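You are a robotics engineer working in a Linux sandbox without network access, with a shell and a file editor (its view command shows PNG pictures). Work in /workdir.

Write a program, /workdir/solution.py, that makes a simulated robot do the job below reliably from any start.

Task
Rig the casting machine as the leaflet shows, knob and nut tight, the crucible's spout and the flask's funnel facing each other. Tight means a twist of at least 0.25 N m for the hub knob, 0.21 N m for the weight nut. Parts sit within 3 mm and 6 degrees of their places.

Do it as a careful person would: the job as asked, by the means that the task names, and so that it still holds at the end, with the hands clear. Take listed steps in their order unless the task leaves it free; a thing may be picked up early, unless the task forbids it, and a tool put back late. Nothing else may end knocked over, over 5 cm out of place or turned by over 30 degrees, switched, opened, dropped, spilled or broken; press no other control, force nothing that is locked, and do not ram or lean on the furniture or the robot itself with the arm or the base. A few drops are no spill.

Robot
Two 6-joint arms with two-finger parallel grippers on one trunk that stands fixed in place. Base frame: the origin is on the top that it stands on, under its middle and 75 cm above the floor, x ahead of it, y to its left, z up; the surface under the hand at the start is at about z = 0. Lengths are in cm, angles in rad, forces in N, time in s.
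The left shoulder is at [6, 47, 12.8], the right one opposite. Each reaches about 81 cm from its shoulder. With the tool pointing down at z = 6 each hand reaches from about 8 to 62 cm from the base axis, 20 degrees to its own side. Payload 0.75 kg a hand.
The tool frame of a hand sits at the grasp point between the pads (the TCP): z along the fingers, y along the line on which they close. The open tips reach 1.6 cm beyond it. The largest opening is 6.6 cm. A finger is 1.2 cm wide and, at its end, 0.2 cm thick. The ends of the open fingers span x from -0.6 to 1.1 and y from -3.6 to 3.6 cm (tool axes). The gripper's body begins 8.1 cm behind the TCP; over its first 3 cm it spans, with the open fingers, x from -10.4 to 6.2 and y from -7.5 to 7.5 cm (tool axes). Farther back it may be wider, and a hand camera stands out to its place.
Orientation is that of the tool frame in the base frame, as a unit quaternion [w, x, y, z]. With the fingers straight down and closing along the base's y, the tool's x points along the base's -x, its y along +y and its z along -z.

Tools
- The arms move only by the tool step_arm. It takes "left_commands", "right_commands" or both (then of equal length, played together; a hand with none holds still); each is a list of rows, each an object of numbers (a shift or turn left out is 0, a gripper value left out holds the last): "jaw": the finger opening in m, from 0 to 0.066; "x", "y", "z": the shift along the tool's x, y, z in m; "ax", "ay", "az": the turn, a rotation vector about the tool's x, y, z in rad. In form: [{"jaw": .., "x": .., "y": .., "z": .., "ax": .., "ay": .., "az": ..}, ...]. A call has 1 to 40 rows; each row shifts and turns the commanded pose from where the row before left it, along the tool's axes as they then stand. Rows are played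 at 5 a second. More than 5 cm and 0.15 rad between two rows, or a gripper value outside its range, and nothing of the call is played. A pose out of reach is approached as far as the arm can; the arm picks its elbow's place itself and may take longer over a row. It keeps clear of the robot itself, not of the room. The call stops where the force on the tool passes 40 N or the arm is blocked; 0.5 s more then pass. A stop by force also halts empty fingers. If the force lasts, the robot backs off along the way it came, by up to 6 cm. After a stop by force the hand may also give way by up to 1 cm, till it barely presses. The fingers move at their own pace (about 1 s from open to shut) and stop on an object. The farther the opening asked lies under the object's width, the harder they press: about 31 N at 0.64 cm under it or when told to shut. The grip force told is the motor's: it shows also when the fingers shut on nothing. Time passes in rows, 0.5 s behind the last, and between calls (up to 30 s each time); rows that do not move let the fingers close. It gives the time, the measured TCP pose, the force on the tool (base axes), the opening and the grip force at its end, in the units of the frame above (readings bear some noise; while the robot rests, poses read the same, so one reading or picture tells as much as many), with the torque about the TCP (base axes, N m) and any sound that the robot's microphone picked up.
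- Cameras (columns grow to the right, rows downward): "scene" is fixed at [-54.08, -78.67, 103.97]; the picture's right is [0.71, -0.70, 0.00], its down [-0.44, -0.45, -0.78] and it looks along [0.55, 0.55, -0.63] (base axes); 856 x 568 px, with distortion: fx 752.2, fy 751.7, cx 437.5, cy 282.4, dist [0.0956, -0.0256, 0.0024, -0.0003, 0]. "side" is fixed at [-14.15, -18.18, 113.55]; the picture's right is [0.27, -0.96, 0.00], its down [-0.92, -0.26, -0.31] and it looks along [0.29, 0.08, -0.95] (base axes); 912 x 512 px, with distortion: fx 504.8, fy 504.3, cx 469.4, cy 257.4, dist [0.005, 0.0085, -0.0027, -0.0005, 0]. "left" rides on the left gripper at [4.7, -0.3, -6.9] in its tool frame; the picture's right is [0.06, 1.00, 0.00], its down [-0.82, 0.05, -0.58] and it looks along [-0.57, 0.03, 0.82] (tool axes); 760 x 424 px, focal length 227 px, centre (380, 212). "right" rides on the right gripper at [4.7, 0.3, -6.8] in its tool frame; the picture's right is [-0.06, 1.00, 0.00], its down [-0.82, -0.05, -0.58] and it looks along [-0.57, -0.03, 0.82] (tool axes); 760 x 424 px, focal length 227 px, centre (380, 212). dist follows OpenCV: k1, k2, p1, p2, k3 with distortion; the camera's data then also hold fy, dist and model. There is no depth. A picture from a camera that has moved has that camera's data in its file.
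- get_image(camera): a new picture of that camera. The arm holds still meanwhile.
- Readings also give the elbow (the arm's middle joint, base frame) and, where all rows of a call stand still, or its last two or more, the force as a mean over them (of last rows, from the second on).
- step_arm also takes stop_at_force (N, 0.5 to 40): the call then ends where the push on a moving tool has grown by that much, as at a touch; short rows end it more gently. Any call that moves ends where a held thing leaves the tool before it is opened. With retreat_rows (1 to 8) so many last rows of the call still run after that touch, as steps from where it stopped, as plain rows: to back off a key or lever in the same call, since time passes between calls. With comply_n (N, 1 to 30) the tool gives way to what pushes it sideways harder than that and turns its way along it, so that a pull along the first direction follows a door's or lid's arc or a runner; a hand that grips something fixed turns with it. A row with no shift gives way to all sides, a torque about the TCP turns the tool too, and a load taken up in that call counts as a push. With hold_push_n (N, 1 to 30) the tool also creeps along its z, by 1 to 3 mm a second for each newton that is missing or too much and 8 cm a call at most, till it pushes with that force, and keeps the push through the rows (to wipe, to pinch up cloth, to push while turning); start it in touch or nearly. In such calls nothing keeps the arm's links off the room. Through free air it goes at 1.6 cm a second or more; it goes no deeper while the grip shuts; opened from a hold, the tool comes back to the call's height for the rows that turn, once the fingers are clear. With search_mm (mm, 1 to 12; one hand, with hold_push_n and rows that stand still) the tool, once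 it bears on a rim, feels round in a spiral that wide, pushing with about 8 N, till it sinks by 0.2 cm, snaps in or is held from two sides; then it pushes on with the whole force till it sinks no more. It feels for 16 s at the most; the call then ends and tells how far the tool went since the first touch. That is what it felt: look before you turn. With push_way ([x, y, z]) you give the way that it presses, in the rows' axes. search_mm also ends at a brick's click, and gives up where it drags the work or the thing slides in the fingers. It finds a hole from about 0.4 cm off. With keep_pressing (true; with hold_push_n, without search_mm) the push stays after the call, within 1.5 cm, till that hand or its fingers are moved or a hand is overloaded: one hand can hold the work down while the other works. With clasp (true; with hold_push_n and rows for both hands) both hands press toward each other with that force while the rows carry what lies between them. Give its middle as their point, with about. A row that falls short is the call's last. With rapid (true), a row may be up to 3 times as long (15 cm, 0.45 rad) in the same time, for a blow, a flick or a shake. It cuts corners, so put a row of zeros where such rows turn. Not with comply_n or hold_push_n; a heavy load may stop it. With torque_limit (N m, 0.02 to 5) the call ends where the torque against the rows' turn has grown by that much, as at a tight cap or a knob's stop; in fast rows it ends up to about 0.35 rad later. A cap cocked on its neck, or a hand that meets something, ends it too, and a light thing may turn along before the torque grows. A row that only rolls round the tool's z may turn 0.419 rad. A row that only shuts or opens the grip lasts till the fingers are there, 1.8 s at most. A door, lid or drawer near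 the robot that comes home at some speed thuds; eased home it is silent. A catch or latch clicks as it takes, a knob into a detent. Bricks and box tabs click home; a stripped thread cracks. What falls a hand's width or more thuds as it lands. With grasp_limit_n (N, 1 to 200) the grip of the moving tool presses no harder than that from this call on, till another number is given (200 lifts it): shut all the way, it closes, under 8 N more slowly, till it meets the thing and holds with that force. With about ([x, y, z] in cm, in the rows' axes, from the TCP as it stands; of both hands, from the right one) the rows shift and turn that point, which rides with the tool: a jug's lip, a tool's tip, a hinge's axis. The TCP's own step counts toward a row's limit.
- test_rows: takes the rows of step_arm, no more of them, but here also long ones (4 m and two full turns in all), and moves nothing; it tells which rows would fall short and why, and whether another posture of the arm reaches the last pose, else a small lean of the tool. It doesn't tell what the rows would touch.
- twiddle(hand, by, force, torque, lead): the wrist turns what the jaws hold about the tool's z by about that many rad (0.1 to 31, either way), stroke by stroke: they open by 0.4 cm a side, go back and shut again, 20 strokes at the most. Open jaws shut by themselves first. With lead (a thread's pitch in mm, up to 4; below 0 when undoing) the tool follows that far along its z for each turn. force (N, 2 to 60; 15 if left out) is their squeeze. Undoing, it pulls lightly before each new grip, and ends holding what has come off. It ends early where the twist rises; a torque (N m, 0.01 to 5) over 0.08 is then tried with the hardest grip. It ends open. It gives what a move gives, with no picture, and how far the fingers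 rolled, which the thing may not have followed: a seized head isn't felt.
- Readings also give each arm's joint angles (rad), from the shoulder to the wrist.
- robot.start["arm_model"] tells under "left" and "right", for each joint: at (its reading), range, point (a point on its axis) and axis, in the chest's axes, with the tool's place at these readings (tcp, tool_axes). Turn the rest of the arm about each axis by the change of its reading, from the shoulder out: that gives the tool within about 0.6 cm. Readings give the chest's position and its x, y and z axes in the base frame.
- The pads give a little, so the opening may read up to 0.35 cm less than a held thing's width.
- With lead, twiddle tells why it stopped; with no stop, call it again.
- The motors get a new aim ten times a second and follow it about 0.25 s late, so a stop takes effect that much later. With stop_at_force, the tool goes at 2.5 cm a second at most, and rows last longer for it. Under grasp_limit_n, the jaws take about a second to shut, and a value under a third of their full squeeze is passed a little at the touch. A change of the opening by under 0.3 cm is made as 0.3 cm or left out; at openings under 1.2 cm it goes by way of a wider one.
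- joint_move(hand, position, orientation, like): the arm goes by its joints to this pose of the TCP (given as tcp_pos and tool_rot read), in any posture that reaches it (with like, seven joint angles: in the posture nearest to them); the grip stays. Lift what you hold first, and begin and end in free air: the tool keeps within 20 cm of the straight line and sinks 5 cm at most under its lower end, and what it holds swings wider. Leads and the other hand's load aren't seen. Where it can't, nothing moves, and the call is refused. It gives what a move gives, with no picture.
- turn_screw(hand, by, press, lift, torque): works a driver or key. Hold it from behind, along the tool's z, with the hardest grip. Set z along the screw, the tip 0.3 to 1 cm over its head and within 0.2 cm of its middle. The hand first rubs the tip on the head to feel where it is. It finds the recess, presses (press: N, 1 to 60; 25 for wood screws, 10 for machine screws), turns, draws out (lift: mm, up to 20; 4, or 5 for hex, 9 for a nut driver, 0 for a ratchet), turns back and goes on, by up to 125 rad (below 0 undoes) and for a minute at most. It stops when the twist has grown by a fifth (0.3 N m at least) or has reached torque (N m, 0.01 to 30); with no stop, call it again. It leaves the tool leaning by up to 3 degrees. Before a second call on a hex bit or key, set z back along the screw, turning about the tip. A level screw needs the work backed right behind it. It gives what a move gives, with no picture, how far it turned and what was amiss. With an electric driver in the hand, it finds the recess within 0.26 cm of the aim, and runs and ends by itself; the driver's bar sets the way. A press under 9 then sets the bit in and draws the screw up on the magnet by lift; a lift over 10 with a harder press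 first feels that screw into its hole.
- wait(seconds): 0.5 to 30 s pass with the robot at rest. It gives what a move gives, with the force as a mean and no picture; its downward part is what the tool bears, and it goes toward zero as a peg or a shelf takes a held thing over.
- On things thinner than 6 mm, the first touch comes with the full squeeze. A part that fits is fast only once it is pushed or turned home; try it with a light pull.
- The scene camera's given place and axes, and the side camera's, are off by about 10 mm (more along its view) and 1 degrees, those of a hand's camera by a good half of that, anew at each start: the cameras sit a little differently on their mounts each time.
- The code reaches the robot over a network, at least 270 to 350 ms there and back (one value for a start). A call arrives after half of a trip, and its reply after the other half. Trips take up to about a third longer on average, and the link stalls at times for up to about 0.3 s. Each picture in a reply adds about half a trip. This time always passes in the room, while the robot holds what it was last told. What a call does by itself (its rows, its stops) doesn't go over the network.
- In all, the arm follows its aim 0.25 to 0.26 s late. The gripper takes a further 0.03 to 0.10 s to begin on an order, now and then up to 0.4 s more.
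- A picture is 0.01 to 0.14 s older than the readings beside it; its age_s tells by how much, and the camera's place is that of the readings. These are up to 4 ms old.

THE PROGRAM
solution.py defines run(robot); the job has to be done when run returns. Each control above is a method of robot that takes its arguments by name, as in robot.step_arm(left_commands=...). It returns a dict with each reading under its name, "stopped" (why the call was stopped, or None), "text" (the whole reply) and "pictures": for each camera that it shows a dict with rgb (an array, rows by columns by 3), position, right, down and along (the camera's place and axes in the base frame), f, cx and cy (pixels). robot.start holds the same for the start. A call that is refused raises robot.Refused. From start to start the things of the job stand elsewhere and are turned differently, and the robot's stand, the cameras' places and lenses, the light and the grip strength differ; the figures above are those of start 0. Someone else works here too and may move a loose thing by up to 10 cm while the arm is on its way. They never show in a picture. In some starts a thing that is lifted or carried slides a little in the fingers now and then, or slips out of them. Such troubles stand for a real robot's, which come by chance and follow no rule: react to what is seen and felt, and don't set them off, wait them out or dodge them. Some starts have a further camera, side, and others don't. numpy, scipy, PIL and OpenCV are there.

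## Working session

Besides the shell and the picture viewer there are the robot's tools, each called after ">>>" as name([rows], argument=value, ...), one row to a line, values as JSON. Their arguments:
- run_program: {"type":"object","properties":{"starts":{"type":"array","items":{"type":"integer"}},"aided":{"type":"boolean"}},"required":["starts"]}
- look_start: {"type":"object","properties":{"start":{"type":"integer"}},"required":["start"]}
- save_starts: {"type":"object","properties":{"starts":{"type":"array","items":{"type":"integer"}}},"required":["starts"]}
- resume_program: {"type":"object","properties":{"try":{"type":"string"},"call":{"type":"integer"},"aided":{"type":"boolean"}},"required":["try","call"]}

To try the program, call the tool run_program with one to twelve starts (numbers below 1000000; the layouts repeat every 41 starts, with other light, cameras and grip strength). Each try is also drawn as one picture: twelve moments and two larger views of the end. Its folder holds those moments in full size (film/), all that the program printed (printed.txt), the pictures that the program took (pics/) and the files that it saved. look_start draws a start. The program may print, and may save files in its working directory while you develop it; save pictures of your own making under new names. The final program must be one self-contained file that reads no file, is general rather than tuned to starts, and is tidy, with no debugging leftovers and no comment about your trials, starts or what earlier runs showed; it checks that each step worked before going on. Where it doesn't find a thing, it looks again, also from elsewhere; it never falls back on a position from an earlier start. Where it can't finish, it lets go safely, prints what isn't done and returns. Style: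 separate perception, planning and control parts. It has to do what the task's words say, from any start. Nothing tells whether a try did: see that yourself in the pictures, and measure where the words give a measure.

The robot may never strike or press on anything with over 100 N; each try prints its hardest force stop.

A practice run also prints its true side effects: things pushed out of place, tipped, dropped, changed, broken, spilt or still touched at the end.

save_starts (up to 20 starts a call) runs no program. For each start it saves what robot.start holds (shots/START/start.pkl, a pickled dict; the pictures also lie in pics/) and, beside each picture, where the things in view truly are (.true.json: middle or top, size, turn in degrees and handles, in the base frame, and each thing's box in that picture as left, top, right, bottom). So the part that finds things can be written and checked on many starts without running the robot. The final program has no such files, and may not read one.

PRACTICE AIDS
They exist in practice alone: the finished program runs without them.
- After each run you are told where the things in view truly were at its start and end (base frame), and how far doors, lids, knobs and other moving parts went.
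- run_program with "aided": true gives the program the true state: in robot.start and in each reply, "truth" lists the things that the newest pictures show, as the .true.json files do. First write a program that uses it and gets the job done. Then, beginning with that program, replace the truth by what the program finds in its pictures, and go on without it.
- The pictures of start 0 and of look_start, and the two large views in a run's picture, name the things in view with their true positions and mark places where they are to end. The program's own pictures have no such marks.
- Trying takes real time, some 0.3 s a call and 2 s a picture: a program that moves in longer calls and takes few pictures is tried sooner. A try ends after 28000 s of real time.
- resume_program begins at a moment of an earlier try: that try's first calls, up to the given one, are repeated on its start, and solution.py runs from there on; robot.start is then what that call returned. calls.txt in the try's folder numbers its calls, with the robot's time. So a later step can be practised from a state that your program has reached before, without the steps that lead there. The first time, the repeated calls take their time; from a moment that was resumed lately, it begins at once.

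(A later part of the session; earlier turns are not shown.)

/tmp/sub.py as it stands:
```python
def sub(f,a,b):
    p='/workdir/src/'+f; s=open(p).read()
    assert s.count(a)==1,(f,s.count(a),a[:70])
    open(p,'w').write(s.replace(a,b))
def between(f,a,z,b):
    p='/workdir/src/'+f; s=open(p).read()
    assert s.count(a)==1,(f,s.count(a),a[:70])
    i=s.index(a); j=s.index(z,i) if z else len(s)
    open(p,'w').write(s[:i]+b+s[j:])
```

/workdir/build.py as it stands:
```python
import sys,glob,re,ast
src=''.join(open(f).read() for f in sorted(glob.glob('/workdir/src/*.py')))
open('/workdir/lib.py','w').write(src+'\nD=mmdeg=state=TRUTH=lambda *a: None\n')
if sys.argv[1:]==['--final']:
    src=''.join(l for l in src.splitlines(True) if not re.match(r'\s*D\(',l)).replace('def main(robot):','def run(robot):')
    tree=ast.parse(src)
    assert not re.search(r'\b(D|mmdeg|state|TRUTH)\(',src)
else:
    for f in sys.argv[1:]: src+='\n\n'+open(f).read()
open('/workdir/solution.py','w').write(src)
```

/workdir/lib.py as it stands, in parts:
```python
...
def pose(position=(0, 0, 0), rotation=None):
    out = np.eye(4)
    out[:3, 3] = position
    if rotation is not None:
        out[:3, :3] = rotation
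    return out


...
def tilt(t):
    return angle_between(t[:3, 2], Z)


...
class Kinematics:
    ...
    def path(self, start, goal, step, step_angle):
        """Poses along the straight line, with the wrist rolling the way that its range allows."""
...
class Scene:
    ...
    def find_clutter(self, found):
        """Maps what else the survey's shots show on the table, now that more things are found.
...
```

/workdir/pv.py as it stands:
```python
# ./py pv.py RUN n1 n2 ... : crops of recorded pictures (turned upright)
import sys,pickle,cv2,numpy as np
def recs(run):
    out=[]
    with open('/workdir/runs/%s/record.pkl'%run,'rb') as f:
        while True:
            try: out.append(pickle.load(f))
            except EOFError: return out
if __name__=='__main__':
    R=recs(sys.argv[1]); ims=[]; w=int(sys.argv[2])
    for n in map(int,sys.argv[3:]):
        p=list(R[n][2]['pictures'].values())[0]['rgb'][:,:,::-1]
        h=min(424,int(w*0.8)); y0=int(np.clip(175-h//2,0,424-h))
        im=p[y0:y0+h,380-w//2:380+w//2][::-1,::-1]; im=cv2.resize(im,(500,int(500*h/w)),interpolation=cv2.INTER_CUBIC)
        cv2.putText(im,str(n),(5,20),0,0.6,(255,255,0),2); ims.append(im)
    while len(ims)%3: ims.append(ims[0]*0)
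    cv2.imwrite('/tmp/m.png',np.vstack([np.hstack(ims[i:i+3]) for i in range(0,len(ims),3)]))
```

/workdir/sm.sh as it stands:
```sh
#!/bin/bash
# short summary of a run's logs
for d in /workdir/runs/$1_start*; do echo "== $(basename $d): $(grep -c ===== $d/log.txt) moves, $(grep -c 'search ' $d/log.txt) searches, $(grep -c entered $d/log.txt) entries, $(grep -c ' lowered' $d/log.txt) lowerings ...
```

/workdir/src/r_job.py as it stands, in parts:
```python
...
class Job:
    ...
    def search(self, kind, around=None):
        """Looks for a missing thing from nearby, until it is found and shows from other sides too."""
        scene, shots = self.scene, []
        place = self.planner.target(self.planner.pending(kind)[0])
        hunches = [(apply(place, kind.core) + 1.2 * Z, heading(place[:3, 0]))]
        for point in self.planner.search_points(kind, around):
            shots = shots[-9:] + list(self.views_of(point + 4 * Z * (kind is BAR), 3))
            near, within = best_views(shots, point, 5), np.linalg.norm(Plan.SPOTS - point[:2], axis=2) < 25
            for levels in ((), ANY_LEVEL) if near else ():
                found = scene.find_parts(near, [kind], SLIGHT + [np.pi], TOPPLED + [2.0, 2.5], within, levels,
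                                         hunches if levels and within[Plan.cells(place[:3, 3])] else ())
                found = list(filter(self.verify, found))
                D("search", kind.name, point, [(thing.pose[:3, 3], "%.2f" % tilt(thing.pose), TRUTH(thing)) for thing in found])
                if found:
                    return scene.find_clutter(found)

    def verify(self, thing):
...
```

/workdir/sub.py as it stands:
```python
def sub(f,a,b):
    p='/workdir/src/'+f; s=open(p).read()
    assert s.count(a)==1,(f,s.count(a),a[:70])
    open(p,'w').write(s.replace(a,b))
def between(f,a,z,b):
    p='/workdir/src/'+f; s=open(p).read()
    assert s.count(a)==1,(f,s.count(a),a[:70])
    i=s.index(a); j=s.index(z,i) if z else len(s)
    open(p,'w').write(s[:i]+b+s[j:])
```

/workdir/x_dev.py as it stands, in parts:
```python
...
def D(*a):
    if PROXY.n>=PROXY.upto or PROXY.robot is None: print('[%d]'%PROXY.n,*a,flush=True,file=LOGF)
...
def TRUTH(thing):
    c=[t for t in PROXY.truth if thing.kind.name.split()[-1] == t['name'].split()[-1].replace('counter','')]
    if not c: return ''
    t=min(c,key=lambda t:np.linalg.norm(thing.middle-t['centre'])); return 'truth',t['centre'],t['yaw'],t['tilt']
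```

```bash
cd /workdir && (./py srv.py 044_start141 194 a > /tmp/srv_a.log 2>&1 &) ; rm -f /tmp/srv_a.ready; cat src/f_find.py | sed -n 1,260p; ./py - <<'E'
import sys; sys.path.insert(0,'/workdir')
from pv import recs
import cv2, numpy as np
R=recs('044_start141')
ns=[n for n in range(169,212) if R[n][0]=='get_image']; print(ns)
ims=[]
for n in ns[:15]:
    im=cv2.resize(list(R[n][2]['pictures'].values())[0]['rgb'][::-1,::-1,::-1].copy(),(500,279),interpolation=cv2.INTER_AREA); cv2.putText(im,str(n),(5,20),0,0.6,(255,255,0),2); ims.append(im)
cv2.imwrite('/tmp/m.png',np.vstack([np.hstack(ims[i:i+3]) for i in range(0,12,3)]))
E
```

```text
SLIGHT, TOPPLED = [0.35], [0.7, 1.1, 1.57]
LOOSE, FLAT = np.array([1, 1, 1, 0.3, 0.3, 0.3]), np.array([1, 1, 1, 1e-3, 1e-3, 0.3])


class Plan:
    """A grid over the table top, onto which pictures are laid."""

    PITCH = 0.5
    LOW, HIGH = np.array([-10.0, -76.0]), np.array([74.0, 82.0])
    SPOTS = np.dstack(np.meshgrid(*map(np.arange, LOW, HIGH, (PITCH, PITCH)), indexing="ij"))
    FARTHEST = 55.0

    def __init__(self, shots, known):
        """What the known things cover in the shots is left out."""
        self.shots = shots
        self.colours = [shot.colours * ~shot.silhouette([thing.body for thing in known], 2) for shot in shots]

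    @classmethod
    def cells(cls, points):
        cells = np.round((points[..., :2] - cls.LOW) / cls.PITCH).astype(int)
        return tuple(np.moveaxis(np.clip(cells, 0, np.array(cls.SPOTS.shape[:2]) - 1), -1, 0))

    def layer(self, z):
        """The colour flags that each shot shows at each spot at the height z."""
        points = np.dstack([self.SPOTS, np.full(self.SPOTS.shape[:2], z)])
        return np.array([shot.look_up(colours, points) * (np.linalg.norm(points - shot.camera[:3, 3], axis=2) < self.FARTHEST)
                         for shot, colours in zip(self.shots, self.colours)])

    def share(self, colour, z):
        """The share of the shots that show the colour at each spot at the height z."""
        flags = self.layer(z)
        return (((flags & colour) > 0).sum(axis=0) / ((flags > 0).sum(axis=0) + 0.25)).astype(np.float32)

    def patches(self, kind, levels, count, within=True):
        """The places, with their turns, that look most like a patch of this kind's colour and size at one of the levels."""
        length, width = kind.patch
        yaws = np.arange(0, np.pi, 0.04) if length > 2 * width else [0.0]
        offsets = lattice((length / 2 + 2, length / 2 + 2, 0), self.PITCH)
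        shares, responses = [self.share(kind.colour, z) for z in levels], []
        for yaw in yaws:
            along, across = np.abs(offsets @ turn(yaw * Z))[:, :2].T
            outside = np.hypot(np.maximum(along - (length - width) / 2, 0), across) - width / 2
            core, rim = outside < 0.1, (outside > 0.6) & (outside < 2)
            kernel = (core / core.sum() - 0.8 * rim / rim.sum()).reshape(int(len(offsets) ** 0.5), -1).T
            responses += [cv2.filter2D(share, -1, kernel) for share in shares]
        response, best = np.max(responses, axis=0) * within, np.argmax(responses, axis=0)
        for _ in range(count):
            peak = np.unravel_index(np.argmax(response), response.shape)
            if response[peak] < 0.12:
                return
            yield np.r_[self.SPOTS[peak], levels[best[peak] % len(levels)]], yaws[best[peak] // len(levels)]
            response[np.linalg.norm(self.SPOTS - self.SPOTS[peak], axis=2) < max(0.4 * length, 2.5)] = 0


def attitudes(kind, yaw, tilts):
    """Rotations in which a thing may lie, leaning by each of the tilts."""
    if kind is BAR:
        return [turn((yaw + end) * Z) @ turn(way * lean * X)
                for end in (0, np.pi) for lean in tilts for way in {1, -1 if lean else 1}]
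    yaws = np.arange(0, kind.period - 0.01, np.pi / 12) if kind.period else [0.0]
    leans = [lean * np.array([np.cos(a), np.sin(a), 0]) for lean in tilts
             for a in np.linspace(0, 2 * np.pi, max(1, round((48 if kind is ROD else 13) * np.sin(lean))), endpoint=False)]
    return [turn(lean) @ turn(yaw * Z) for lean in leans for yaw in yaws]


def share_in(colour, shots, points, others):
    """The share of the visible points that have a colour."""
    flags = np.concatenate([shot.look_up(shot.colours, points[~shot.hidden(points, others)]) for shot in shots])
    return ((flags & colour) > 0).sum() / max((flags > 0).sum(), 10)


def judge_colour(shots, kind, fit, others):
    """Notes a fit's cover. The shaft of a stop rod that has fallen over has faint edges, so its colour counts as support."""
    skin = kind.shape.skin[kind.shape.skin[:, 2] > ROD_SHAFT] if kind is ROD else kind.shape.skin
    middle = skin.mean(axis=0)
    fit.cover = share_in(kind.colour, shots, apply(fit.pose, middle + 0.85 * (skin[::len(skin) // 150 + 1] - middle)), others)
    if kind is ROD and tilt(fit.pose) > 1:
        fit.support += 0.2 * share_in(GREY, shots, apply(fit.pose, np.outer(np.arange(0.5, ROD_SHAFT, 0.2), Z)), others)


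def best_views(shots, point, count):
    """The shots that show a point from nearest by."""
    around = point + lattice(1.5, (1.5, 1.5, 3))
    merits = [(shot.look_up(shot.colours, around) > 0).mean() / np.linalg.norm(shot.camera[:3, 3] - point) for shot in shots]
    return [shots[i] for i in np.argsort(merits)[::-1][:count] if merits[i] > 0.006]


def examine(shots, kind, spot, yaw, tilts, others=()):
    """Fits a thing of this kind to what shows at a spot; gives the likeliest Fit."""
    shape, large = kind.shape, kind.patch[0] > 10
    shots, rise = best_views(shots, spot, 8 if large else 5), 0.76 if spot[2] == kind.level else 1.51
    shifts = (lattice((4, 1.2, rise), (0.4, 0.2, 0.25), turn(yaw * Z)) if kind is BAR else
              lattice((3.6, 3.6, rise), (0.3, 0.3, 1.5)) if large else lattice((1.4, 1.4, rise), (0.2, 0.2, 0.3)))
    trials = []
    for rotation in attitudes(kind, yaw, tilts):
        x, y, z = spot - rotation @ kind.core
        trials.append(slide(shots[:3], shape, pose([x, y, max(0.6 - shape.lowest(rotation), z - 1.2)], rotation), shifts, others))
    fits = [Fit(pose(spot))]
    for guess, _ in sorted(trials, key=lambda trial: -trial[1])[:5]:
        if large:
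            guess = fit_edges(shots, shape, guess, [1, 1, 2, 0.2, 0.2, 0.2], others, (14, 10, 6, 4)).pose
        if kind is BAR:
            guess = slide(shots, shape, guess, lattice((6, 0.3, 0.3), 0.15, guess[:3, :3]), others)[0]
        fits.append(fit_edges(shots, shape, guess, LOOSE, others, (5, 3, 2)))
    return settle(shots, kind, max(fits, key=lambda fit: fit.support), others)


def find_turn(shots, kind, where, others):
    """A thing's pose, turned about its axis to where its telltale shows best, if it has one."""
    if not kind.telltale:
        return where
    feature, count = kind.telltale
    guesses = [where @ pose(rotation=turn(angle * Z)) for angle in np.arange(count) * kind.period / count]
    sigma = [1e-3] * 5 + [0.1 if count > 2 else 1e-3]
    fits = [fit_edges(shots, feature, guess, sigma, [*others, (kind.shape, guess)], (4, 2)) for guess in guesses]
    D("  turn", [round(evidence(f)) for f in fits])
    return max(fits, key=lambda fit: evidence(fit) + 3 * (fit is fits[0])).pose


def settle(shots, kind, fit, others):
    """The fit with its colour judged, or one that has the thing lie flat if that is about as good."""
    where = fit.pose
    if kind is FLASK:
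        where = fit.pose = pose(where[:3, 3], turn(swing(where[:3, 2], Z - where[2, 0] * where[:3, 0])) @ where[:3, :3])
    if fit.count and tilt(where) < 0.5 and kind is not BASE:
        top = pose([0, 0, kind.shape.hulls[0][:, 2].max() * (kind is not FLASK)])
        guess = nudged(where @ top, np.r_[0, 0, 0, swing(where[:3, 2], Z)]) @ inverse(top)
        flat = fit_edges(shots, kind.shape, guess, FLAT, others, (4, 3, 2))
        fit = flat if flat.support > fit.support - 0.05 else fit
    if fit.support > 0.5:
        fit.pose = find_turn(shots[:3], kind, fit.pose, others)
    if fit.count:
        judge_colour(shots, kind, fit, others)
    return fit


def plausibility(kind, fit):
    """A fit's support, less some for lying upside down or sunk into the table."""
    floor = fit.pose[2, 3] + kind.shape.lowest(fit.pose[:3, :3])
    return fit.support - 0.04 * (tilt(fit.pose) > 2) - 0.4 * max(-0.2 - floor, 0)


def opened(mask, *size):
    return cv2.morphologyEx(mask.astype(np.uint8), cv2.MORPH_OPEN, np.ones(size)) > 0


def grown(mask, *size):
    return cv2.dilate(mask.astype(np.uint8), np.ones(size)) > 0


def clutter(shots, known, top):
    """How high the things stand, at each spot of the plan, that are neither the base nor a part.

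    What a shot shows bare table through is free, and so is what lies over a broad wooden board.
    Whatever stands up from such a board may be thin and tall, and whatever stands wide across
    the far side is a leaflet that leans back.
    """
    plan = Plan(shots, known)
    wooden = ~grown(~grown(plan.share(WOOD, 1.0) > 0.4, 11, 11), 11, 11)
    boards = grown(opened(wooden, 15, 15), 5, 5)
    for i, colours in enumerate(plan.colours):
        bare, low = (~grown((colours & flags) == 0, 4, 4) for flags in (BARE, BARE | WOOD))
        plan.colours[i] = (colours & SEEN) * ((colours & BARE) == 0) + BARE * bare + WOOD * low

    def filled(z, free):
        flags = np.bitwise_or.reduce(plan.layer(z))
        return ((flags & SEEN) > 0) & ((flags & free) == 0)

    taken = np.zeros_like(top)
    for thing in known:
        taken[Plan.cells(apply(thing.pose, thing.shape.skin))] = True
    taken = grown(taken, 3, 3)
    foot = (opened(filled(0.4, BARE) & ~taken, 3, 3) | filled(0.8, BARE) & wooden) & (top | (Plan.SPOTS[..., 0] > 0))
    heights, stack = np.where(foot | opened(wooden, 15, 15), 1.0, 0.0), foot & ~taken
    for z in np.arange(1.6, 18, 0.8):
        stack = opened(foot & grown(stack, 3, 3) & np.where(boards | (z > 2.5), filled(z, WOOD), filled(z, BARE)), 3, 3)
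        heights[stack] = z + 0.4
    heights[opened((heights > 3.5) & boards, 3, 3)] = 17
    cards = grown(opened(filled(1.6, WOOD) & (Plan.SPOTS[..., 0] > 30), 9, 49), 9, 5) & foot
    return np.where(cards, np.minimum(CARD_SLOPE * Plan.PITCH * np.cumsum(cards, axis=0), CARD_HEIGHT), heights)


class Scene:
    """What is known of the room: the base, the parts, and whatever else stands on the table."""

    def __init__(self, eyes):
        self.eyes, self.things, self.base, self.mounted = eyes, [], None, {}
        self.top, self.wall = np.ones(Plan.SPOTS.shape[:2], bool), np.zeros((0, 3))
        self.heights, self.unseen = np.zeros(self.top.shape), np.zeros_like(self.top)
        self.survey, self.surveyed, self.glimpses = [], [], collections.defaultdict(list)

    def all_of(self, kind):
        return [thing for thing in self.things if thing.kind is kind]

    def loose(self, kind=None):
        return [thing for thing in self.things[1:] if kind in (None, thing.kind) and thing not in self.mounted.values()]

    def bodies(self, but=(), near=None):
        return [thing.body for thing in self.things if thing not in but
                and (near is None or np.linalg.norm(thing.middle - near) < thing.shape.ball[1] + 8)]

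    def missing(self):
        return [kind for kind in PARTS if len(self.all_of(kind)) < kind.count]

    def obstacles(self, but=(), more=()):
        """Points on the wall and on everything that stands on the table, but for some things and with more bodies."""
        beside = cv2.erode(self.heights, np.ones((3, 3)))
        points = [self.wall, np.c_[Plan.SPOTS[self.heights > 0], self.heights[self.heights > 0]]]
        for z in np.arange(0.5, CARD_HEIGHT, 1.0):
            side = (self.heights > z) & (beside < z)
            points.append(np.c_[Plan.SPOTS[side], np.full(side.sum(), z)])
        points += [apply(where, shape.skin) for shape, where in self.bodies(but) + list(more)]
        return cKDTree(np.vstack(points))

    def find_base(self, shots):
        """Finds the base in each shot by itself, and learns the arms' errors from that; gives the shots that show it."""
        fits = {}
        for shot in shots:
            for spot, yaw in Plan([shot], []).patches(BASE, [2.0], 2):
                fit = examine([shot], BASE, spot, yaw, [0])
                if fit.support > 0.5 and fit.cover > 0.4 and fit.count > 200:
                    fits[shot] = fit
                    break
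        agreeing = [[shot for shot in fits if np.all(abs(difference(fits[shot].pose, fit.pose)) < [7, 7, 7, 0.25, 0.25, 0.25])]
                    for fit in fits.values()]
        showing = max(agreeing, key=len, default=[])
        if showing:
            first = fits[showing[0]].pose
            self.base = Thing(BASE, pose(first[:3, 3] * [1, 1, 0], turn(heading(first[:3, 0]) * Z)))
            self.base.sigma = np.array([9, 9, 0.01, 1e-3, 1e-3, 1])
            self.things = [self.base]
            for shot in showing:
                shot.camera = self.base.pose @ inverse(fits[shot].pose) @ shot.camera
            adjust(showing, self.things, self.eyes, (2, 2))
            for shot in set(shots) - set(showing):
                shot.camera = shot.eye.camera(shot.q)
        return showing

    def find_top(self, shots):
        """Finds how far the table top goes; a wall stands along its far edge."""
        bare = cv2.morphologyEx((Plan(shots, []).share(BARE, 0) > 0.5).astype(np.uint8), cv2.MORPH_OPEN, np.ones((7, 7)))
        _, labels, stats, _ = cv2.connectedComponentsWithStats(bare)
        wide = bare * (stats[labels, cv2.CC_STAT_AREA] * Plan.PITCH ** 2 > 150).astype(np.uint8)
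        self.top = cv2.fillConvexPoly(np.zeros_like(bare), cv2.convexHull(cv2.findNonZero(wide)), 1) > 0
        self.wall = lattice((0, 75, 25), 1.0) + [Plan.SPOTS[self.top][:, 0].max(), 0, 25]

    def find_clutter(self, found):
        """Maps what else the survey's shots show on the table, now that more things are found.

        The room under a raised casting arm counts as taken until it is seen.
        """
        self.surveyed += map(copy.copy, found)
        self.heights = np.where(self.unseen, self.heights, clutter(self.survey, self.surveyed, self.top))
        for bar in (thing for thing in found if thing.kind is BAR):
            under = apply(bar.pose, lattice((16, 2.6, 0), 0.25) + 1.8 * X)
            under = under[under[:, 2] > self.heights[Plan.cells(under)] + 0.3]
            self.heights[Plan.cells(under)], self.unseen[Plan.cells(under)] = np.minimum(under[:, 2], 1.2), True

[171, 173, 175, 177, 179, 181, 184, 186, 188, 190, 192, 194, 197, 199, 201, 203, 205, 207, 209, 211]
```

View /tmp/m.png

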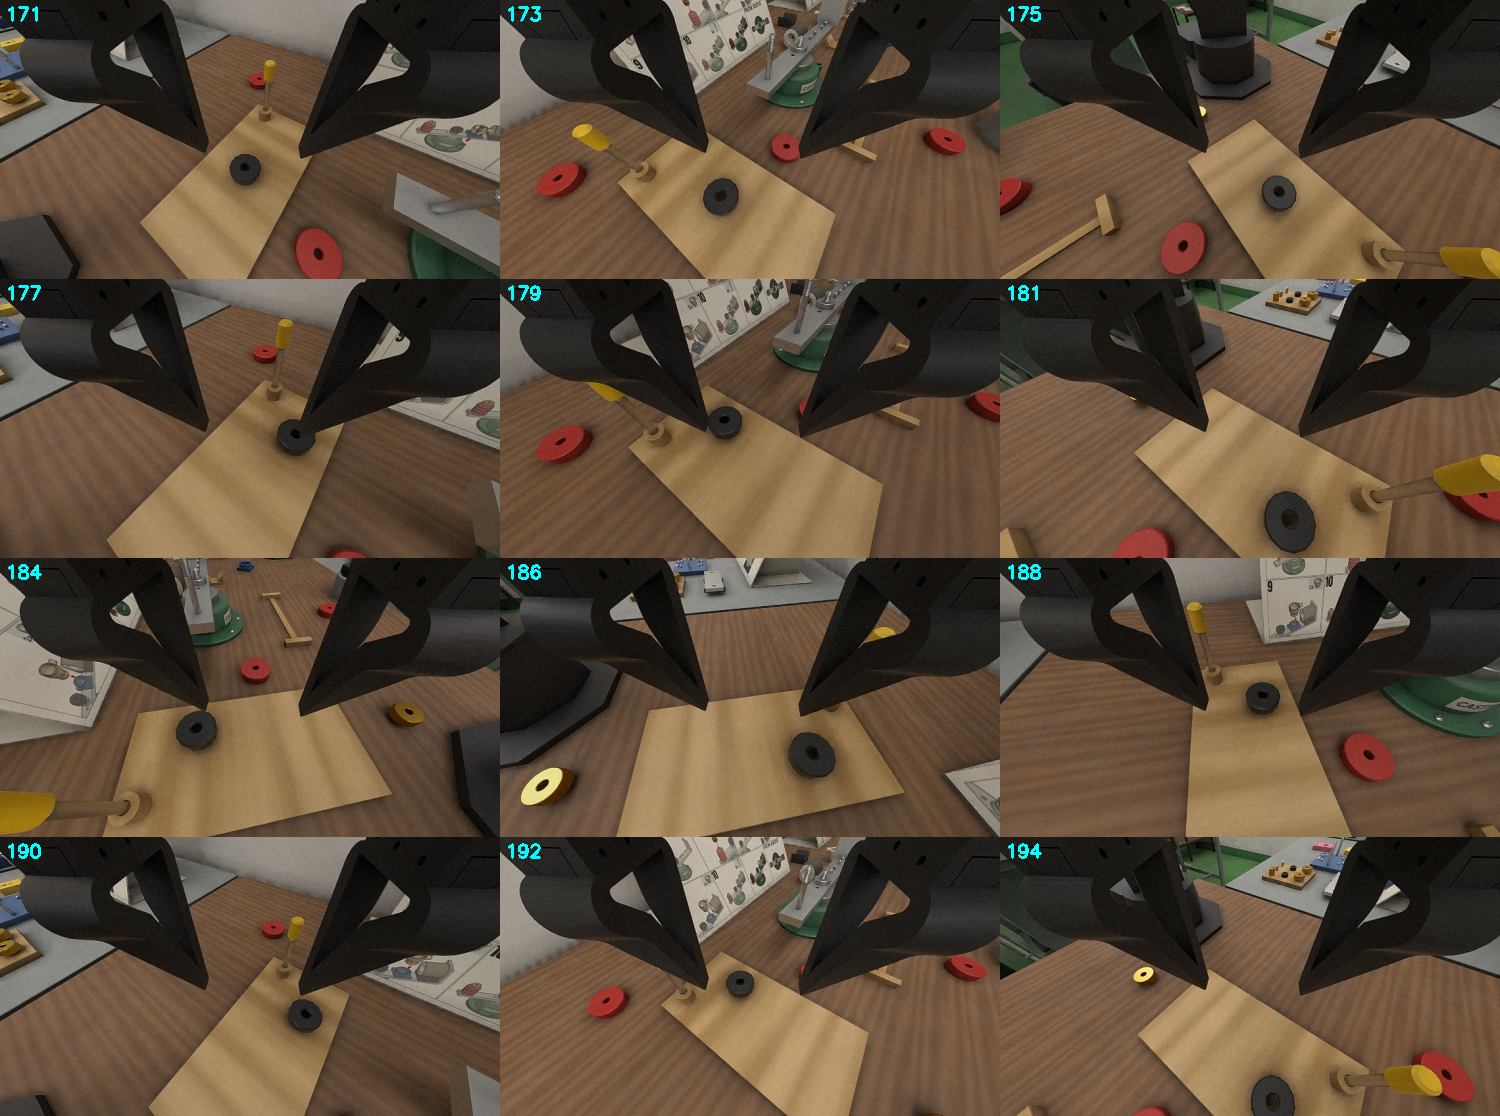

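```bash
cd /workdir && pkill -f srv.py; cat > /tmp/e.py <<'E'
from sub import *
sub('r_job.py','''                found = list(filter(self.verify, found))
                D("search", kind.name, point, [(thing.pose[:3, 3], "%.2f" % tilt(thing.pose), TRUTH(thing)) for thing in found])
                if found:
                    return scene.find_clutter(found)
''','''                shown = list(filter(self.verify, found))
                D("search", kind.name, point, len(found), [(thing.pose[:3, 3], "%.2f" % tilt(thing.pose), TRUTH(thing)) for thing in shown])
                if shown:
                    return scene.find_clutter(shown)
                if found:
                    shots = []
''')
sub('r_job.py','''        """Looks for a missing thing from nearby, until it is found and shows from other sides too."""
''','''        """Looks for a missing thing from nearby, until it is found and shows from other sides too.

        Shots in which it was found in vain may be out of date, and are not used again.
        """
''')
E
./py /tmp/e.py && python3 build.py x_dev.py; pgrep -f srv.py
```

```text
(no output)
```

>>> run_program(starts=[145,146,147,148,149,150,151,152], aided=true)

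```text
start 145: the program ran to its end; ended at 2317 s after 1005 calls; force stops 1, the hardest at 46 N; side effects: none; picture: runs/045_start145/film.png
truly, at the start (base frame, cm): casting arm middle [24.3, 2.8, 4.9], turned 76.0 degrees; thick washer middle [-1.4, 22.4, 0.4], turned -120.0 degrees; counterweight middle [25.5, 37.9, 1.7], turned -5.0 degrees; counterweight middle [21.3, 23.3, 1.7], turned 5.0 degrees; counterweight middle [42.5, 0.8, 0.7], turned -60.0 degrees; stop rod middle [39.1, 39.5, 6.0], turned -72.0 degrees; flask cradle middle [38.3, -11.5, 1.4], turned -45.0 degrees; plaster flask middle [44.9, 10.1, 2.5], turned -103.0 degrees; crucible carriage middle [12.8, -27.9, 0.9], turned -26.0 degrees; crucible middle [36.1, -35.2, 1.9], turned -99.0 degrees; hub knob middle [41.7, 33.5, 2.1], turned 62.0 degrees; weight nut middle [24.7, 46.8, 0.8], turned 5.0 degrees; flask chock middle [29.5, -18.0, 1.2], turned -90.0 degrees; arm rest middle [21.5, 7.3, 0.6], turned -79.0 degrees; casting machine leaflet middle [56.9, 6.5, 13.3], turned -90.0 degrees; weight board middle [30.7, 33.0, 1.5], turned -72.0 degrees
truly, at the end (base frame, cm): casting arm middle [32.6, 4.7, 9.9], turned -88.0 degrees; thick washer middle [32.5, 6.5, 7.8], turned 10.0 degrees; counterweight middle [32.2, 18.0, 9.5], turned 11.0 degrees; counterweight middle [32.2, 18.0, 8.1], turned -126.0 degrees; counterweight middle [32.2, 18.0, 10.9], turned 156.0 degrees; stop rod middle [28.9, 1.3, 5.8], turned -98.0 degrees; flask cradle middle [33.0, -7.6, 8.7], turned -88.0 degrees; plaster flask middle [33.0, -7.8, 11.0], turned -88.0 degrees; crucible carriage middle [32.8, -0.6, 8.3], turned 92.0 degrees; crucible middle [32.9, -1.3, 10.1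], turned -87.0 degrees; hub knob middle [32.5, 6.5, 9.3], turned 8.0 degrees; weight nut middle [32.1, 18.0, 12.4], turned 5.0 degrees; stepped stick middle [32.0, -46.5, 8.0], turned -90.0 degrees; end knob middle [24.5, -46.5, 2.0], turned -90.0 degrees; stick board middle [28.5, -46.5, 1.0], turned -90.0 degrees; weight board middle [30.6, 33.0, 1.5], turned -72.0 degrees
Trouble: the left arm was held up (stopped in row 7 (left hand): the held thing left the tool; the commanded pose is now the measured one)
Trouble: the left arm was held up (stopped in row 4 (left hand): the force on the tool passed its limit at 46 N (the readings are from after the stop); the commanded pose is now the measured one)
The machine is rigged.
calls 1005 cpu 81 MB 273

start 146: the program ran to its end; ended at 2062 s after 895 calls; force stops 0; side effects: none; picture: runs/045_start146/film.png
truly, at the start (base frame, cm): casting arm middle [29.0, -3.5, 4.7], turned 75.0 degrees; thick washer middle [22.9, 31.8, 0.4], turned -99.0 degrees; counterweight middle [46.0, 0.7, 1.1], turned 72.0 degrees; counterweight middle [10.3, 11.7, 0.7], turned 32.0 degrees; counterweight middle [45.2, 37.1, 0.7], turned -83.0 degrees; stop rod middle [45.5, 27.0, 6.0], turned -90.0 degrees; flask cradle middle [20.6, -33.6, 1.4], turned -39.0 degrees; plaster flask middle [16.9, -25.4, 2.5], turned 94.0 degrees; crucible carriage middle [45.5, -22.2, 0.9], turned 98.0 degrees; crucible middle [36.9, -46.4, 1.9], turned -70.0 degrees; hub knob middle [58.9, 27.2, 1.1], turned 87.0 degrees; weight nut middle [14.5, 23.1, 0.8], turned -156.0 degrees; flask chock middle [34.5, -28.0, 1.2], turned -90.0 degrees; thumb nut middle [21.7, 69.5, 2.0], turned -90.0 degrees; pressure plate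 middle [32.5, 72.5, 1.6], turned -90.0 degrees; weight board middle [35.5, 23.5, 1.5], turned -90.0 degrees
truly, at the end (base frame, cm): casting arm middle [37.5, -5.3, 9.9], turned -90.0 degrees; thick washer middle [37.5, -3.5, 7.8], turned -54.0 degrees; counterweight middle [37.6, 8.0, 10.9], turned 32.0 degrees; counterweight middle [37.6, 7.9, 9.5], turned 80.0 degrees; counterweight middle [37.6, 8.0, 8.1], turned 156.0 degrees; stop rod middle [33.9, -8.7, 5.8], turned -50.0 degrees; flask cradle middle [37.5, -17.7, 8.7], turned -89.0 degrees; plaster flask middle [37.5, -17.8, 11.0], turned -89.0 degrees; crucible carriage middle [37.5, -10.7, 8.3], turned -90.0 degrees; crucible middle [37.5, -11.4, 10.1], turned -90.0 degrees; hub knob middle [37.5, -3.5, 9.3], turned -114.0 degrees; weight nut middle [37.6, 8.0, 12.4], turned -58.0 degrees; stepped stick middle [37.0, -56.5, 8.0], turned -90.0 degrees; end knob middle [29.5, -56.5, 2.0], turned -90.0 degrees; stick board middle [33.5, -56.5, 1.0], turned -90.0 degrees; flask chock middle [34.5, -28.0, 1.2], turned -90.0 degrees
The machine is rigged.
calls 895 cpu 51 MB 261

start 147: the program ran to its end; ended at 2186 s after 921 calls; force stops 0; side effects: none; picture: runs/045_start147/film.png
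truly, at the start (base frame, cm): casting arm middle [17.5, -1.6, 4.7], turned -103.0 degrees; thick washer middle [29.8, 15.0, 0.4], turned -48.0 degrees; counterweight middle [27.4, 33.3, 1.7], turned -9.0 degrees; counterweight middle [43.9, 15.0, 0.7], turned -155.0 degrees; counterweight middle [8.3, 19.6, 0.7], turned -98.0 degrees; stop rod middle [45.5, 32.0, 6.0], turned -90.0 degrees; flask cradle middle [18.3, -22.2, 1.4], turned -178.0 degrees; plaster flask middle [28.6, -38.1, 2.5], turned 80.0 degrees; crucible carriage middle [38.1, -9.8, 0.9], turned -60.0 degrees; crucible middle [9.3, -29.8, 1.9], turned -59.0 degrees; hub knob middle [55.9, 32.2, 1.1], turned 77.0 degrees; weight nut middle [48.4, 1.5, 0.8], turned 115.0 degrees; arm rest middle [20.6, 1.8, 0.6], turned -89.0 degrees; flask chock middle [34.5, -23.0, 1.2], turned -90.0 degrees; casting machine leaflet middle [61.9, 1.5, 13.3], turned -90.0 degrees; weight board middle [35.5, 28.5, 1.5], turned -90.0 degrees
truly, at the end (base frame, cm): casting arm middle [37.5, -0.3, 9.9], turned -91.0 degrees; thick washer middle [37.5, 1.4, 7.8], turned 38.0 degrees; counterweight middle [37.7, 13.0, 8.1], turned -114.0 degrees; counterweight middle [37.6, 12.9, 10.9], turned 54.0 degrees; counterweight middle [37.6, 12.9, 9.5], turned 157.0 degrees; stop rod middle [33.9, -3.7, 5.8], turned -36.0 degrees; flask cradle middle [37.4, -12.7, 8.7], turned -90.0 degrees; plaster flask middle [37.4, -12.8, 11.0], turned -90.0 degrees; crucible carriage middle [37.4, -5.7, 8.3], turned -90.0 degrees; crucible middle [37.4, -6.4, 10.1], turned -90.0 degrees; hub knob middle [37.5, 1.5, 9.3], turned 161.0 degrees; weight nut middle [37.6, 13.0, 12.4], turned 80.0 degrees; stepped stick middle [37.0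, -51.5, 8.0], turned -90.0 degrees; end knob middle [29.5, -51.5, 2.0], turned -90.0 degrees; stick board middle [33.5, -51.5, 1.0], turned -90.0 degrees; weight board middle [35.4, 28.5, 1.5], turned -90.0 degrees
Trouble: the right arm was held up (stopped in row 12 (right hand): the held thing left the tool; the commanded pose is now the measured one)
Trouble: the left arm was held up (stopped in row 6 (left hand): the held thing left the tool; the commanded pose is now the measured one)
The machine is rigged.
calls 921 cpu 64 MB 273

start 148: the program ran to its end; ended at 2260 s after 982 calls; force stops 0; side effects: none; picture: runs/045_start148/film.png
truly, at the start (base frame, cm): casting arm middle [20.8, -5.8, 4.9], turned 83.0 degrees; thick washer middle [20.2, 23.5, 0.4], turned -172.0 degrees; counterweight middle [34.1, 17.4, 0.7], turned -74.0 degrees; counterweight middle [44.3, 15.3, 0.7], turned -109.0 degrees; counterweight middle [65.1, 29.9, 0.7], turned -72.0 degrees; stop rod middle [46.8, 32.1, 6.0], turned -96.0 degrees; flask cradle middle [25.7, -32.4, 1.4], turned 66.0 degrees; plaster flask middle [47.4, 10.4, 2.5], turned 169.0 degrees; crucible carriage middle [42.4, -14.1, 0.9], turned 96.0 degrees; crucible middle [32.1, -9.1, 1.9], turned 25.0 degrees; hub knob middle [45.8, 42.6, 1.1], turned -5.0 degrees; weight nut middle [22.0, 16.8, 0.8], turned -142.0 degrees; flask chock middle [34.5, -23.0, 1.2], turned -90.0 degrees; arm rest middle [22.3, 0.2, 0.6], turned -91.0 degrees; casting machine leaflet middle [61.6, 3.0, 13.3], turned -92.0 degrees; weight board middle [36.4, 29.7, 1.5], turned -96.0 degrees
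truly, at the end (base frame, cm): casting arm middle [37.6, -0.3, 9.9], turned -89.0 degrees; thick washer middle [37.5, 1.6, 7.8], turned -22.0 degrees; counterweight middle [37.4, 13.0, 9.5], turned 71.0 degrees; counterweight middle [37.4, 13.1, 8.1], turned -65.0 degrees; counterweight middle [37.4, 13.0, 10.9], turned -125.0 degrees; stop rod middle [33.9, -3.7, 5.8], turned -36.0 degrees; flask cradle middle [37.8, -12.6, 8.7], turned 91.0 degrees; plaster flask middle [37.8, -12.6, 11.0], turned -89.0 degrees; crucible carriage middle [37.6, -5.7, 8.3], turned -89.0 degrees; crucible middle [37.6, -6.4, 10.1], turned -89.0 degrees; hub knob middle [37.5, 1.5, 9.3], turned 176.0 degrees; weight nut middle [37.3, 13.0, 12.4], turned -12.0 degrees; stepped stick middle [37.0, -51.5, 8.0], turned -90.0 degrees; end knob middle [29.5, -51.5, 2.0], turned -90.0 degrees; stick board middle [33.5, -51.5, 1.0], turned -90.0 degrees; weight board middle [36.3, 29.7, 1.5], turned -96.0 degrees
Trouble: the left arm was held up (stopped in row 6 (left hand): the held thing left the tool; the commanded pose is now the measured one)
The machine is rigged.
calls 982 cpu 73 MB 284

start 149: the program ran to its end; ended at 2199 s after 916 calls; force stops 0; side effects: none; picture: runs/045_start149/film.png
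truly, at the start (base frame, cm): casting arm middle [12.9, 4.0, 3.7], turned 82.0 degrees; thick washer middle [29.0, 43.6, 0.4], turned 177.0 degrees; counterweight middle [14.4, 26.0, 0.7], turned 76.0 degrees; counterweight middle [47.8, 8.9, 0.7], turned -24.0 degrees; counterweight middle [22.4, 33.2, 1.7], turned 179.0 degrees; stop rod middle [44.3, 36.5, 6.0], turned -84.0 degrees; flask cradle middle [34.3, -9.3, 1.4], turned -151.0 degrees; plaster flask middle [17.7, -27.6, 2.5], turned -65.0 degrees; crucible carriage middle [38.9, -35.7, 0.9], turned 86.0 degrees; crucible middle [24.9, -15.5, 1.9], turned -152.0 degrees; hub knob middle [46.6, 29.6, 2.1], turned 118.0 degrees; weight nut middle [40.2, 16.8, 0.8], turned 82.0 degrees; flask chock middle [34.5, -18.0, 1.2], turned -90.0 degrees; arm rest middle [23.0, 6.5, 0.6], turned -90.0 degrees; weight board middle [34.7, 31.9, 1.5], turned -84.0 degrees; casting machine leaflet middle [61.9, 6.5, 13.3], turned -90.0 degrees
truly, at the end (base frame, cm): casting arm middle [37.5, 4.7, 9.9], turned -90.0 degrees; thick washer middle [37.5, 6.5, 7.8], turned 23.0 degrees; counterweight middle [37.5, 18.0, 9.5], turned -83.0 degrees; counterweight middle [37.6, 18.0, 10.9], turned 28.0 degrees; counterweight middle [37.6, 18.0, 8.1], turned 144.0 degrees; stop rod middle [33.9, 1.3, 5.8], turned 114.0 degrees; flask cradle middle [37.5, -7.6, 8.7], turned 91.0 degrees; plaster flask middle [37.5, -7.7, 11.0], turned -89.0 degrees; crucible carriage middle [37.4, -0.6, 8.3], turned -90.0 degrees; crucible middle [37.4, -1.3, 10.1], turned -90.0 degrees; hub knob middle [37.5, 6.5, 9.3], turned 116.0 degrees; weight nut middle [37.6, 18.0, 12.4], turned -43.0 degrees; stepped stick middle [37.0, -46.5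, 8.0], turned -90.0 degrees; end knob middle [29.5, -46.5, 2.0], turned -90.0 degrees; stick board middle [33.5, -46.5, 1.0], turned -90.0 degrees; weight board middle [34.7, 32.0, 1.5], turned -83.0 degrees
Trouble: the left arm was held up (stopped in row 23 (left hand): the held thing left the tool; the commanded pose is now the measured one)
The machine is rigged.
calls 916 cpu 61 MB 268

start 150: the program ran to its end; ended at 2263 s after 1028 calls; force stops 0; side effects: none; picture: runs/045_start150/film.png
truly, at the start (base frame, cm): casting arm middle [22.9, 0.6, 4.9], turned -89.0 degrees; thick washer middle [12.5, -2.5, 0.4], turned -122.0 degrees; counterweight middle [35.4, 46.3, 0.7], turned 169.0 degrees; counterweight middle [46.8, 6.9, 0.7], turned 37.0 degrees; counterweight middle [27.3, 27.5, 1.7], turned 63.0 degrees; stop rod middle [46.7, 33.3, 6.0], turned -87.0 degrees; flask cradle middle [31.0, -8.0, 1.4], turned -145.0 degrees; plaster flask middle [49.5, -9.1, 2.5], turned 63.0 degrees; crucible carriage middle [40.7, -31.4, 0.9], turned 92.0 degrees; crucible middle [6.3, -15.2, 1.9], turned -48.0 degrees; hub knob middle [33.5, 16.0, 1.1], turned 100.0 degrees; weight nut middle [55.7, 41.2, 0.8], turned 137.0 degrees; flask chock middle [34.5, -23.0, 1.2], turned -90.0 degrees; arm rest middle [22.9, 0.6, 0.6], turned -89.0 degrees; casting machine leaflet middle [61.9, 1.5, 13.3], turned -90.0 degrees; weight board middle [37.0, 29.2, 1.5], turned -87.0 degrees
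truly, at the end (base frame, cm): casting arm middle [37.6, -0.3, 9.9], turned -88.0 degrees; thick washer middle [37.5, 1.6, 7.8], turned 144.0 degrees; counterweight middle [37.2, 13.0, 8.1], turned 23.0 degrees; counterweight middle [37.2, 13.1, 10.9], turned -165.0 degrees; counterweight middle [37.3, 13.0, 9.5], turned -8.0 degrees; stop rod middle [33.9, -3.7, 5.8], turned -59.0 degrees; flask cradle middle [37.9, -12.7, 8.7], turned 91.0 degrees; plaster flask middle [37.9, -12.7, 11.0], turned -89.0 degrees; crucible carriage middle [37.8, -5.6, 8.3], turned -88.0 degrees; crucible middle [37.8, -6.3, 10.1], turned -85.0 degrees; hub knob middle [37.5, 1.5, 9.3], turned 40.0 degrees; weight nut middle [37.2, 13.0, 12.4], turned 47.0 degrees; stepped stick middle [37.0, -51.5, 8.0], turned -90.0 degrees; end knob middle [29.5, -51.5, 2.0], turned -90.0 degrees; stick board middle [33.5, -51.5, 1.0], turned -90.0 degrees; weight board middle [36.9, 29.2, 1.5], turned -87.0 degrees
Trouble: the crucible does not show in the fingers
The machine is rigged.
calls 1028 cpu 58 MB 273

start 151: the program ran to its end; ended at 1703 s after 679 calls; force stops 0; side effects: none; picture: runs/045_start151/film.png
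truly, at the start (base frame, cm): casting arm middle [18.0, 1.5, 4.9], turned -90.0 degrees; thick washer middle [30.0, 30.9, 1.4], turned 164.0 degrees; counterweight middle [29.9, 17.3, 0.7], turned 7.0 degrees; counterweight middle [8.7, 14.4, 0.7], turned 18.0 degrees; counterweight middle [20.9, 29.6, 1.7], turned 5.0 degrees; stop rod middle [43.0, 36.4, 6.0], turned -88.0 degrees; flask cradle middle [9.3, -7.2, 1.4], turned -168.0 degrees; plaster flask middle [34.6, -13.1, 2.5], turned -78.0 degrees; crucible carriage middle [3.2, -25.5, 0.9], turned -48.0 degrees; crucible middle [20.8, -23.0, 1.9], turned 67.0 degrees; hub knob middle [39.9, 13.9, 1.1], turned 164.0 degrees; weight nut middle [2.2, 12.5, 0.8], turned -34.0 degrees; arm rest middle [18.0, 1.5, 0.6], turned -90.0 degrees; flask chock middle [29.5, -23.0, 1.2], turned -90.0 degrees; casting machine leaflet middle [56.9, 1.5, 13.3], turned -90.0 degrees; weight board middle [33.2, 32.6, 1.5], turned -88.0 degrees
truly, at the end (base frame, cm): casting arm middle [32.5, -0.3, 9.9], turned -90.0 degrees; thick washer middle [32.5, 1.5, 7.8], turned -23.0 degrees; counterweight middle [32.6, 13.0, 9.5], turned 127.0 degrees; counterweight middle [32.6, 13.0, 10.9], turned 142.0 degrees; counterweight middle [32.6, 13.0, 8.1], turned 172.0 degrees; stop rod middle [43.0, 36.4, 6.0], turned -88.0 degrees; flask cradle middle [9.3, -7.2, 1.4], turned -168.0 degrees; plaster flask middle [43.0, -28.3, 2.5], turned -180.0 degrees; crucible carriage middle [-1.9, -23.3, 0.9], turned -49.0 degrees; crucible middle [20.8, -23.0, 1.9], turned 67.0 degrees; hub knob middle [32.5, 1.5, 9.3], turned -71.0 degrees; weight nut middle [32.6, 13.0, 12.4], turned 26.0 degrees; stepped stick middle [32.0, -51.5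, 8.0], turned -90.0 degrees; end knob middle [24.5, -51.5, 2.0], turned -90.0 degrees; stick board middle [28.5, -51.5, 1.0], turned -90.0 degrees; weight board middle [33.2, 32.6, 1.5], turned -88.0 degrees
Trouble: the carriage cannot be reached
Trouble: the carriage cannot be reached
Trouble: the carriage cannot be reached
Trouble: the carriage cannot be reached
Trouble: the carriage cannot be reached
Trouble: the carriage cannot be reached
Trouble: the carriage cannot be reached
Trouble: the carriage cannot be reached
Trouble: the carriage cannot be reached
Trouble: the carriage cannot be reached
Trouble: the carriage cannot be reached
Not mounted: carriage, cradle, flask, crucible, stop rod
calls 679 cpu 50 MB 262

start 152: the program ran to its end; ended at 2102 s after 916 calls; force stops 0; side effects: none; picture: runs/045_start152/film.png
truly, at the start (base frame, cm): casting arm middle [24.7, 27.8, 4.9], turned -73.0 degrees; thick washer middle [35.2, 39.6, 0.4], turned 172.0 degrees; counterweight middle [16.4, 59.1, 0.7], turned 31.0 degrees; counterweight middle [53.6, 54.1, 0.7], turned 164.0 degrees; counterweight middle [29.9, 69.1, 0.7], turned 94.0 degrees; stop rod middle [45.5, 57.0, 6.0], turned -90.0 degrees; flask cradle middle [10.0, -9.5, 1.4], turned 98.0 degrees; plaster flask middle [42.5, 3.9, 2.5], turned 142.0 degrees; crucible carriage middle [17.6, 5.4, 0.9], turned -32.0 degrees; crucible middle [35.3, -15.4, 1.9], turned -115.0 degrees; hub knob middle [38.8, 69.7, 1.1], turned 36.0 degrees; weight nut middle [29.6, 58.2, 1.8], turned -14.0 degrees; weight board middle [35.5, 53.5, 1.5], turned -90.0 degrees; stepped stick middle [37.0, -26.5, 8.0], turned -90.0 degrees; arm rest middle [24.7, 27.8, 0.6], turned -73.0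 degrees; end knob middle [29.5, -26.5, 2.0], turned -90.0 degrees
truly, at the end (base frame, cm): casting arm middle [37.5, 24.7, 9.9], turned -90.0 degrees; thick washer middle [37.5, 26.6, 7.8], turned -110.0 degrees; counterweight middle [37.5, 38.0, 9.5], turned 94.0 degrees; counterweight middle [37.6, 38.0, 8.1], turned 37.0 degrees; counterweight middle [37.5, 38.0, 10.9], turned -8.0 degrees; stop rod middle [33.9, 21.3, 5.8], turned -89.0 degrees; flask cradle middle [37.4, 12.3, 8.8], turned 90.0 degrees; plaster flask middle [37.4, 12.4, 11.0], turned -90.0 degrees; crucible carriage middle [37.5, 19.3, 8.3], turned 89.0 degrees; crucible middle [37.5, 18.6, 10.1], turned -90.0 degrees; hub knob middle [37.5, 26.5, 9.3], turned -83.0 degrees; weight nut middle [37.6, 38.0, 12.4], turned 137.0 degrees; weight board middle [35.5, 53.5, 1.5], turned -90.0 degrees; stepped stick middle [37.0, -26.5, 8.0], turned -90.0 degrees; end knob middle [29.5, -26.5, 2.0], turned -90.0 degrees; arm rest middle [24.7, 27.8, 0.6], turned -73.0 degrees
Trouble: the left arm was held up (out of reach)
The machine is rigged.
calls 916 cpu 53 MB 261
```

```bash
cd /workdir; ./sm.sh 045
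```

```text
== 045_start145: 19 moves, 4 searches, 12 entries, 15 lowerings
[156] TROUBLE the left arm was held up (the held thing left the tool|[160] lost hub knob|[180] TROUBLE the left arm was held up (the force on the tool passed its limit at 46 N (the readings are from after the stop)|[198] lost hub knob|[229] lost hub knob|[245] lost hub knob|

== 045_start146: 13 moves, 0 searches, 13 entries, 17 lowerings

== 045_start147: 17 moves, 2 searches, 12 entries, 15 lowerings
[46] TROUBLE the right arm was held up (the held thing left the tool|[50] lost carriage|[498] TROUBLE the left arm was held up (the held thing left the tool|[502] lost weight nut|

== 045_start148: 17 moves, 4 searches, 12 entries, 16 lowerings
[201] TROUBLE the left arm was held up (the held thing left the tool|[205] lost hub knob|[741] lost flask|

== 045_start149: 16 moves, 1 searches, 12 entries, 12 lowerings
[196] TROUBLE the left arm was held up (the held thing left the tool|[200] lost hub knob|

== 045_start150: 16 moves, 1 searches, 14 entries, 17 lowerings
[128] lost washer|[902] TROUBLE the crucible does not show in the fingers |

== 045_start151: 21 moves, 1 searches, 7 entries, 9 lowerings
[589] lost carriage|[607] TROUBLE the carriage cannot be reached |[614] TROUBLE the carriage cannot be reached |[621] TROUBLE the carriage cannot be reached |[628] TROUBLE the carriage cannot be reached |[635] TROUBLE the carriage cannot be reached |[642] TROUBLE the carriage cannot be reached |[649] TROUBLE the carriage cannot be reached |[656] TROUBLE the carriage cannot be reached |[663] TROUBLE the carriage cannot be reached |[670] TROUBLE the carriage cannot be reached |[677] TROUBLE the carriage cannot be reached |

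== 045_start152: 16 moves, 0 searches, 12 entries, 14 lowerings
[344] TROUBLE the left arm was held up (out of reach) |
```

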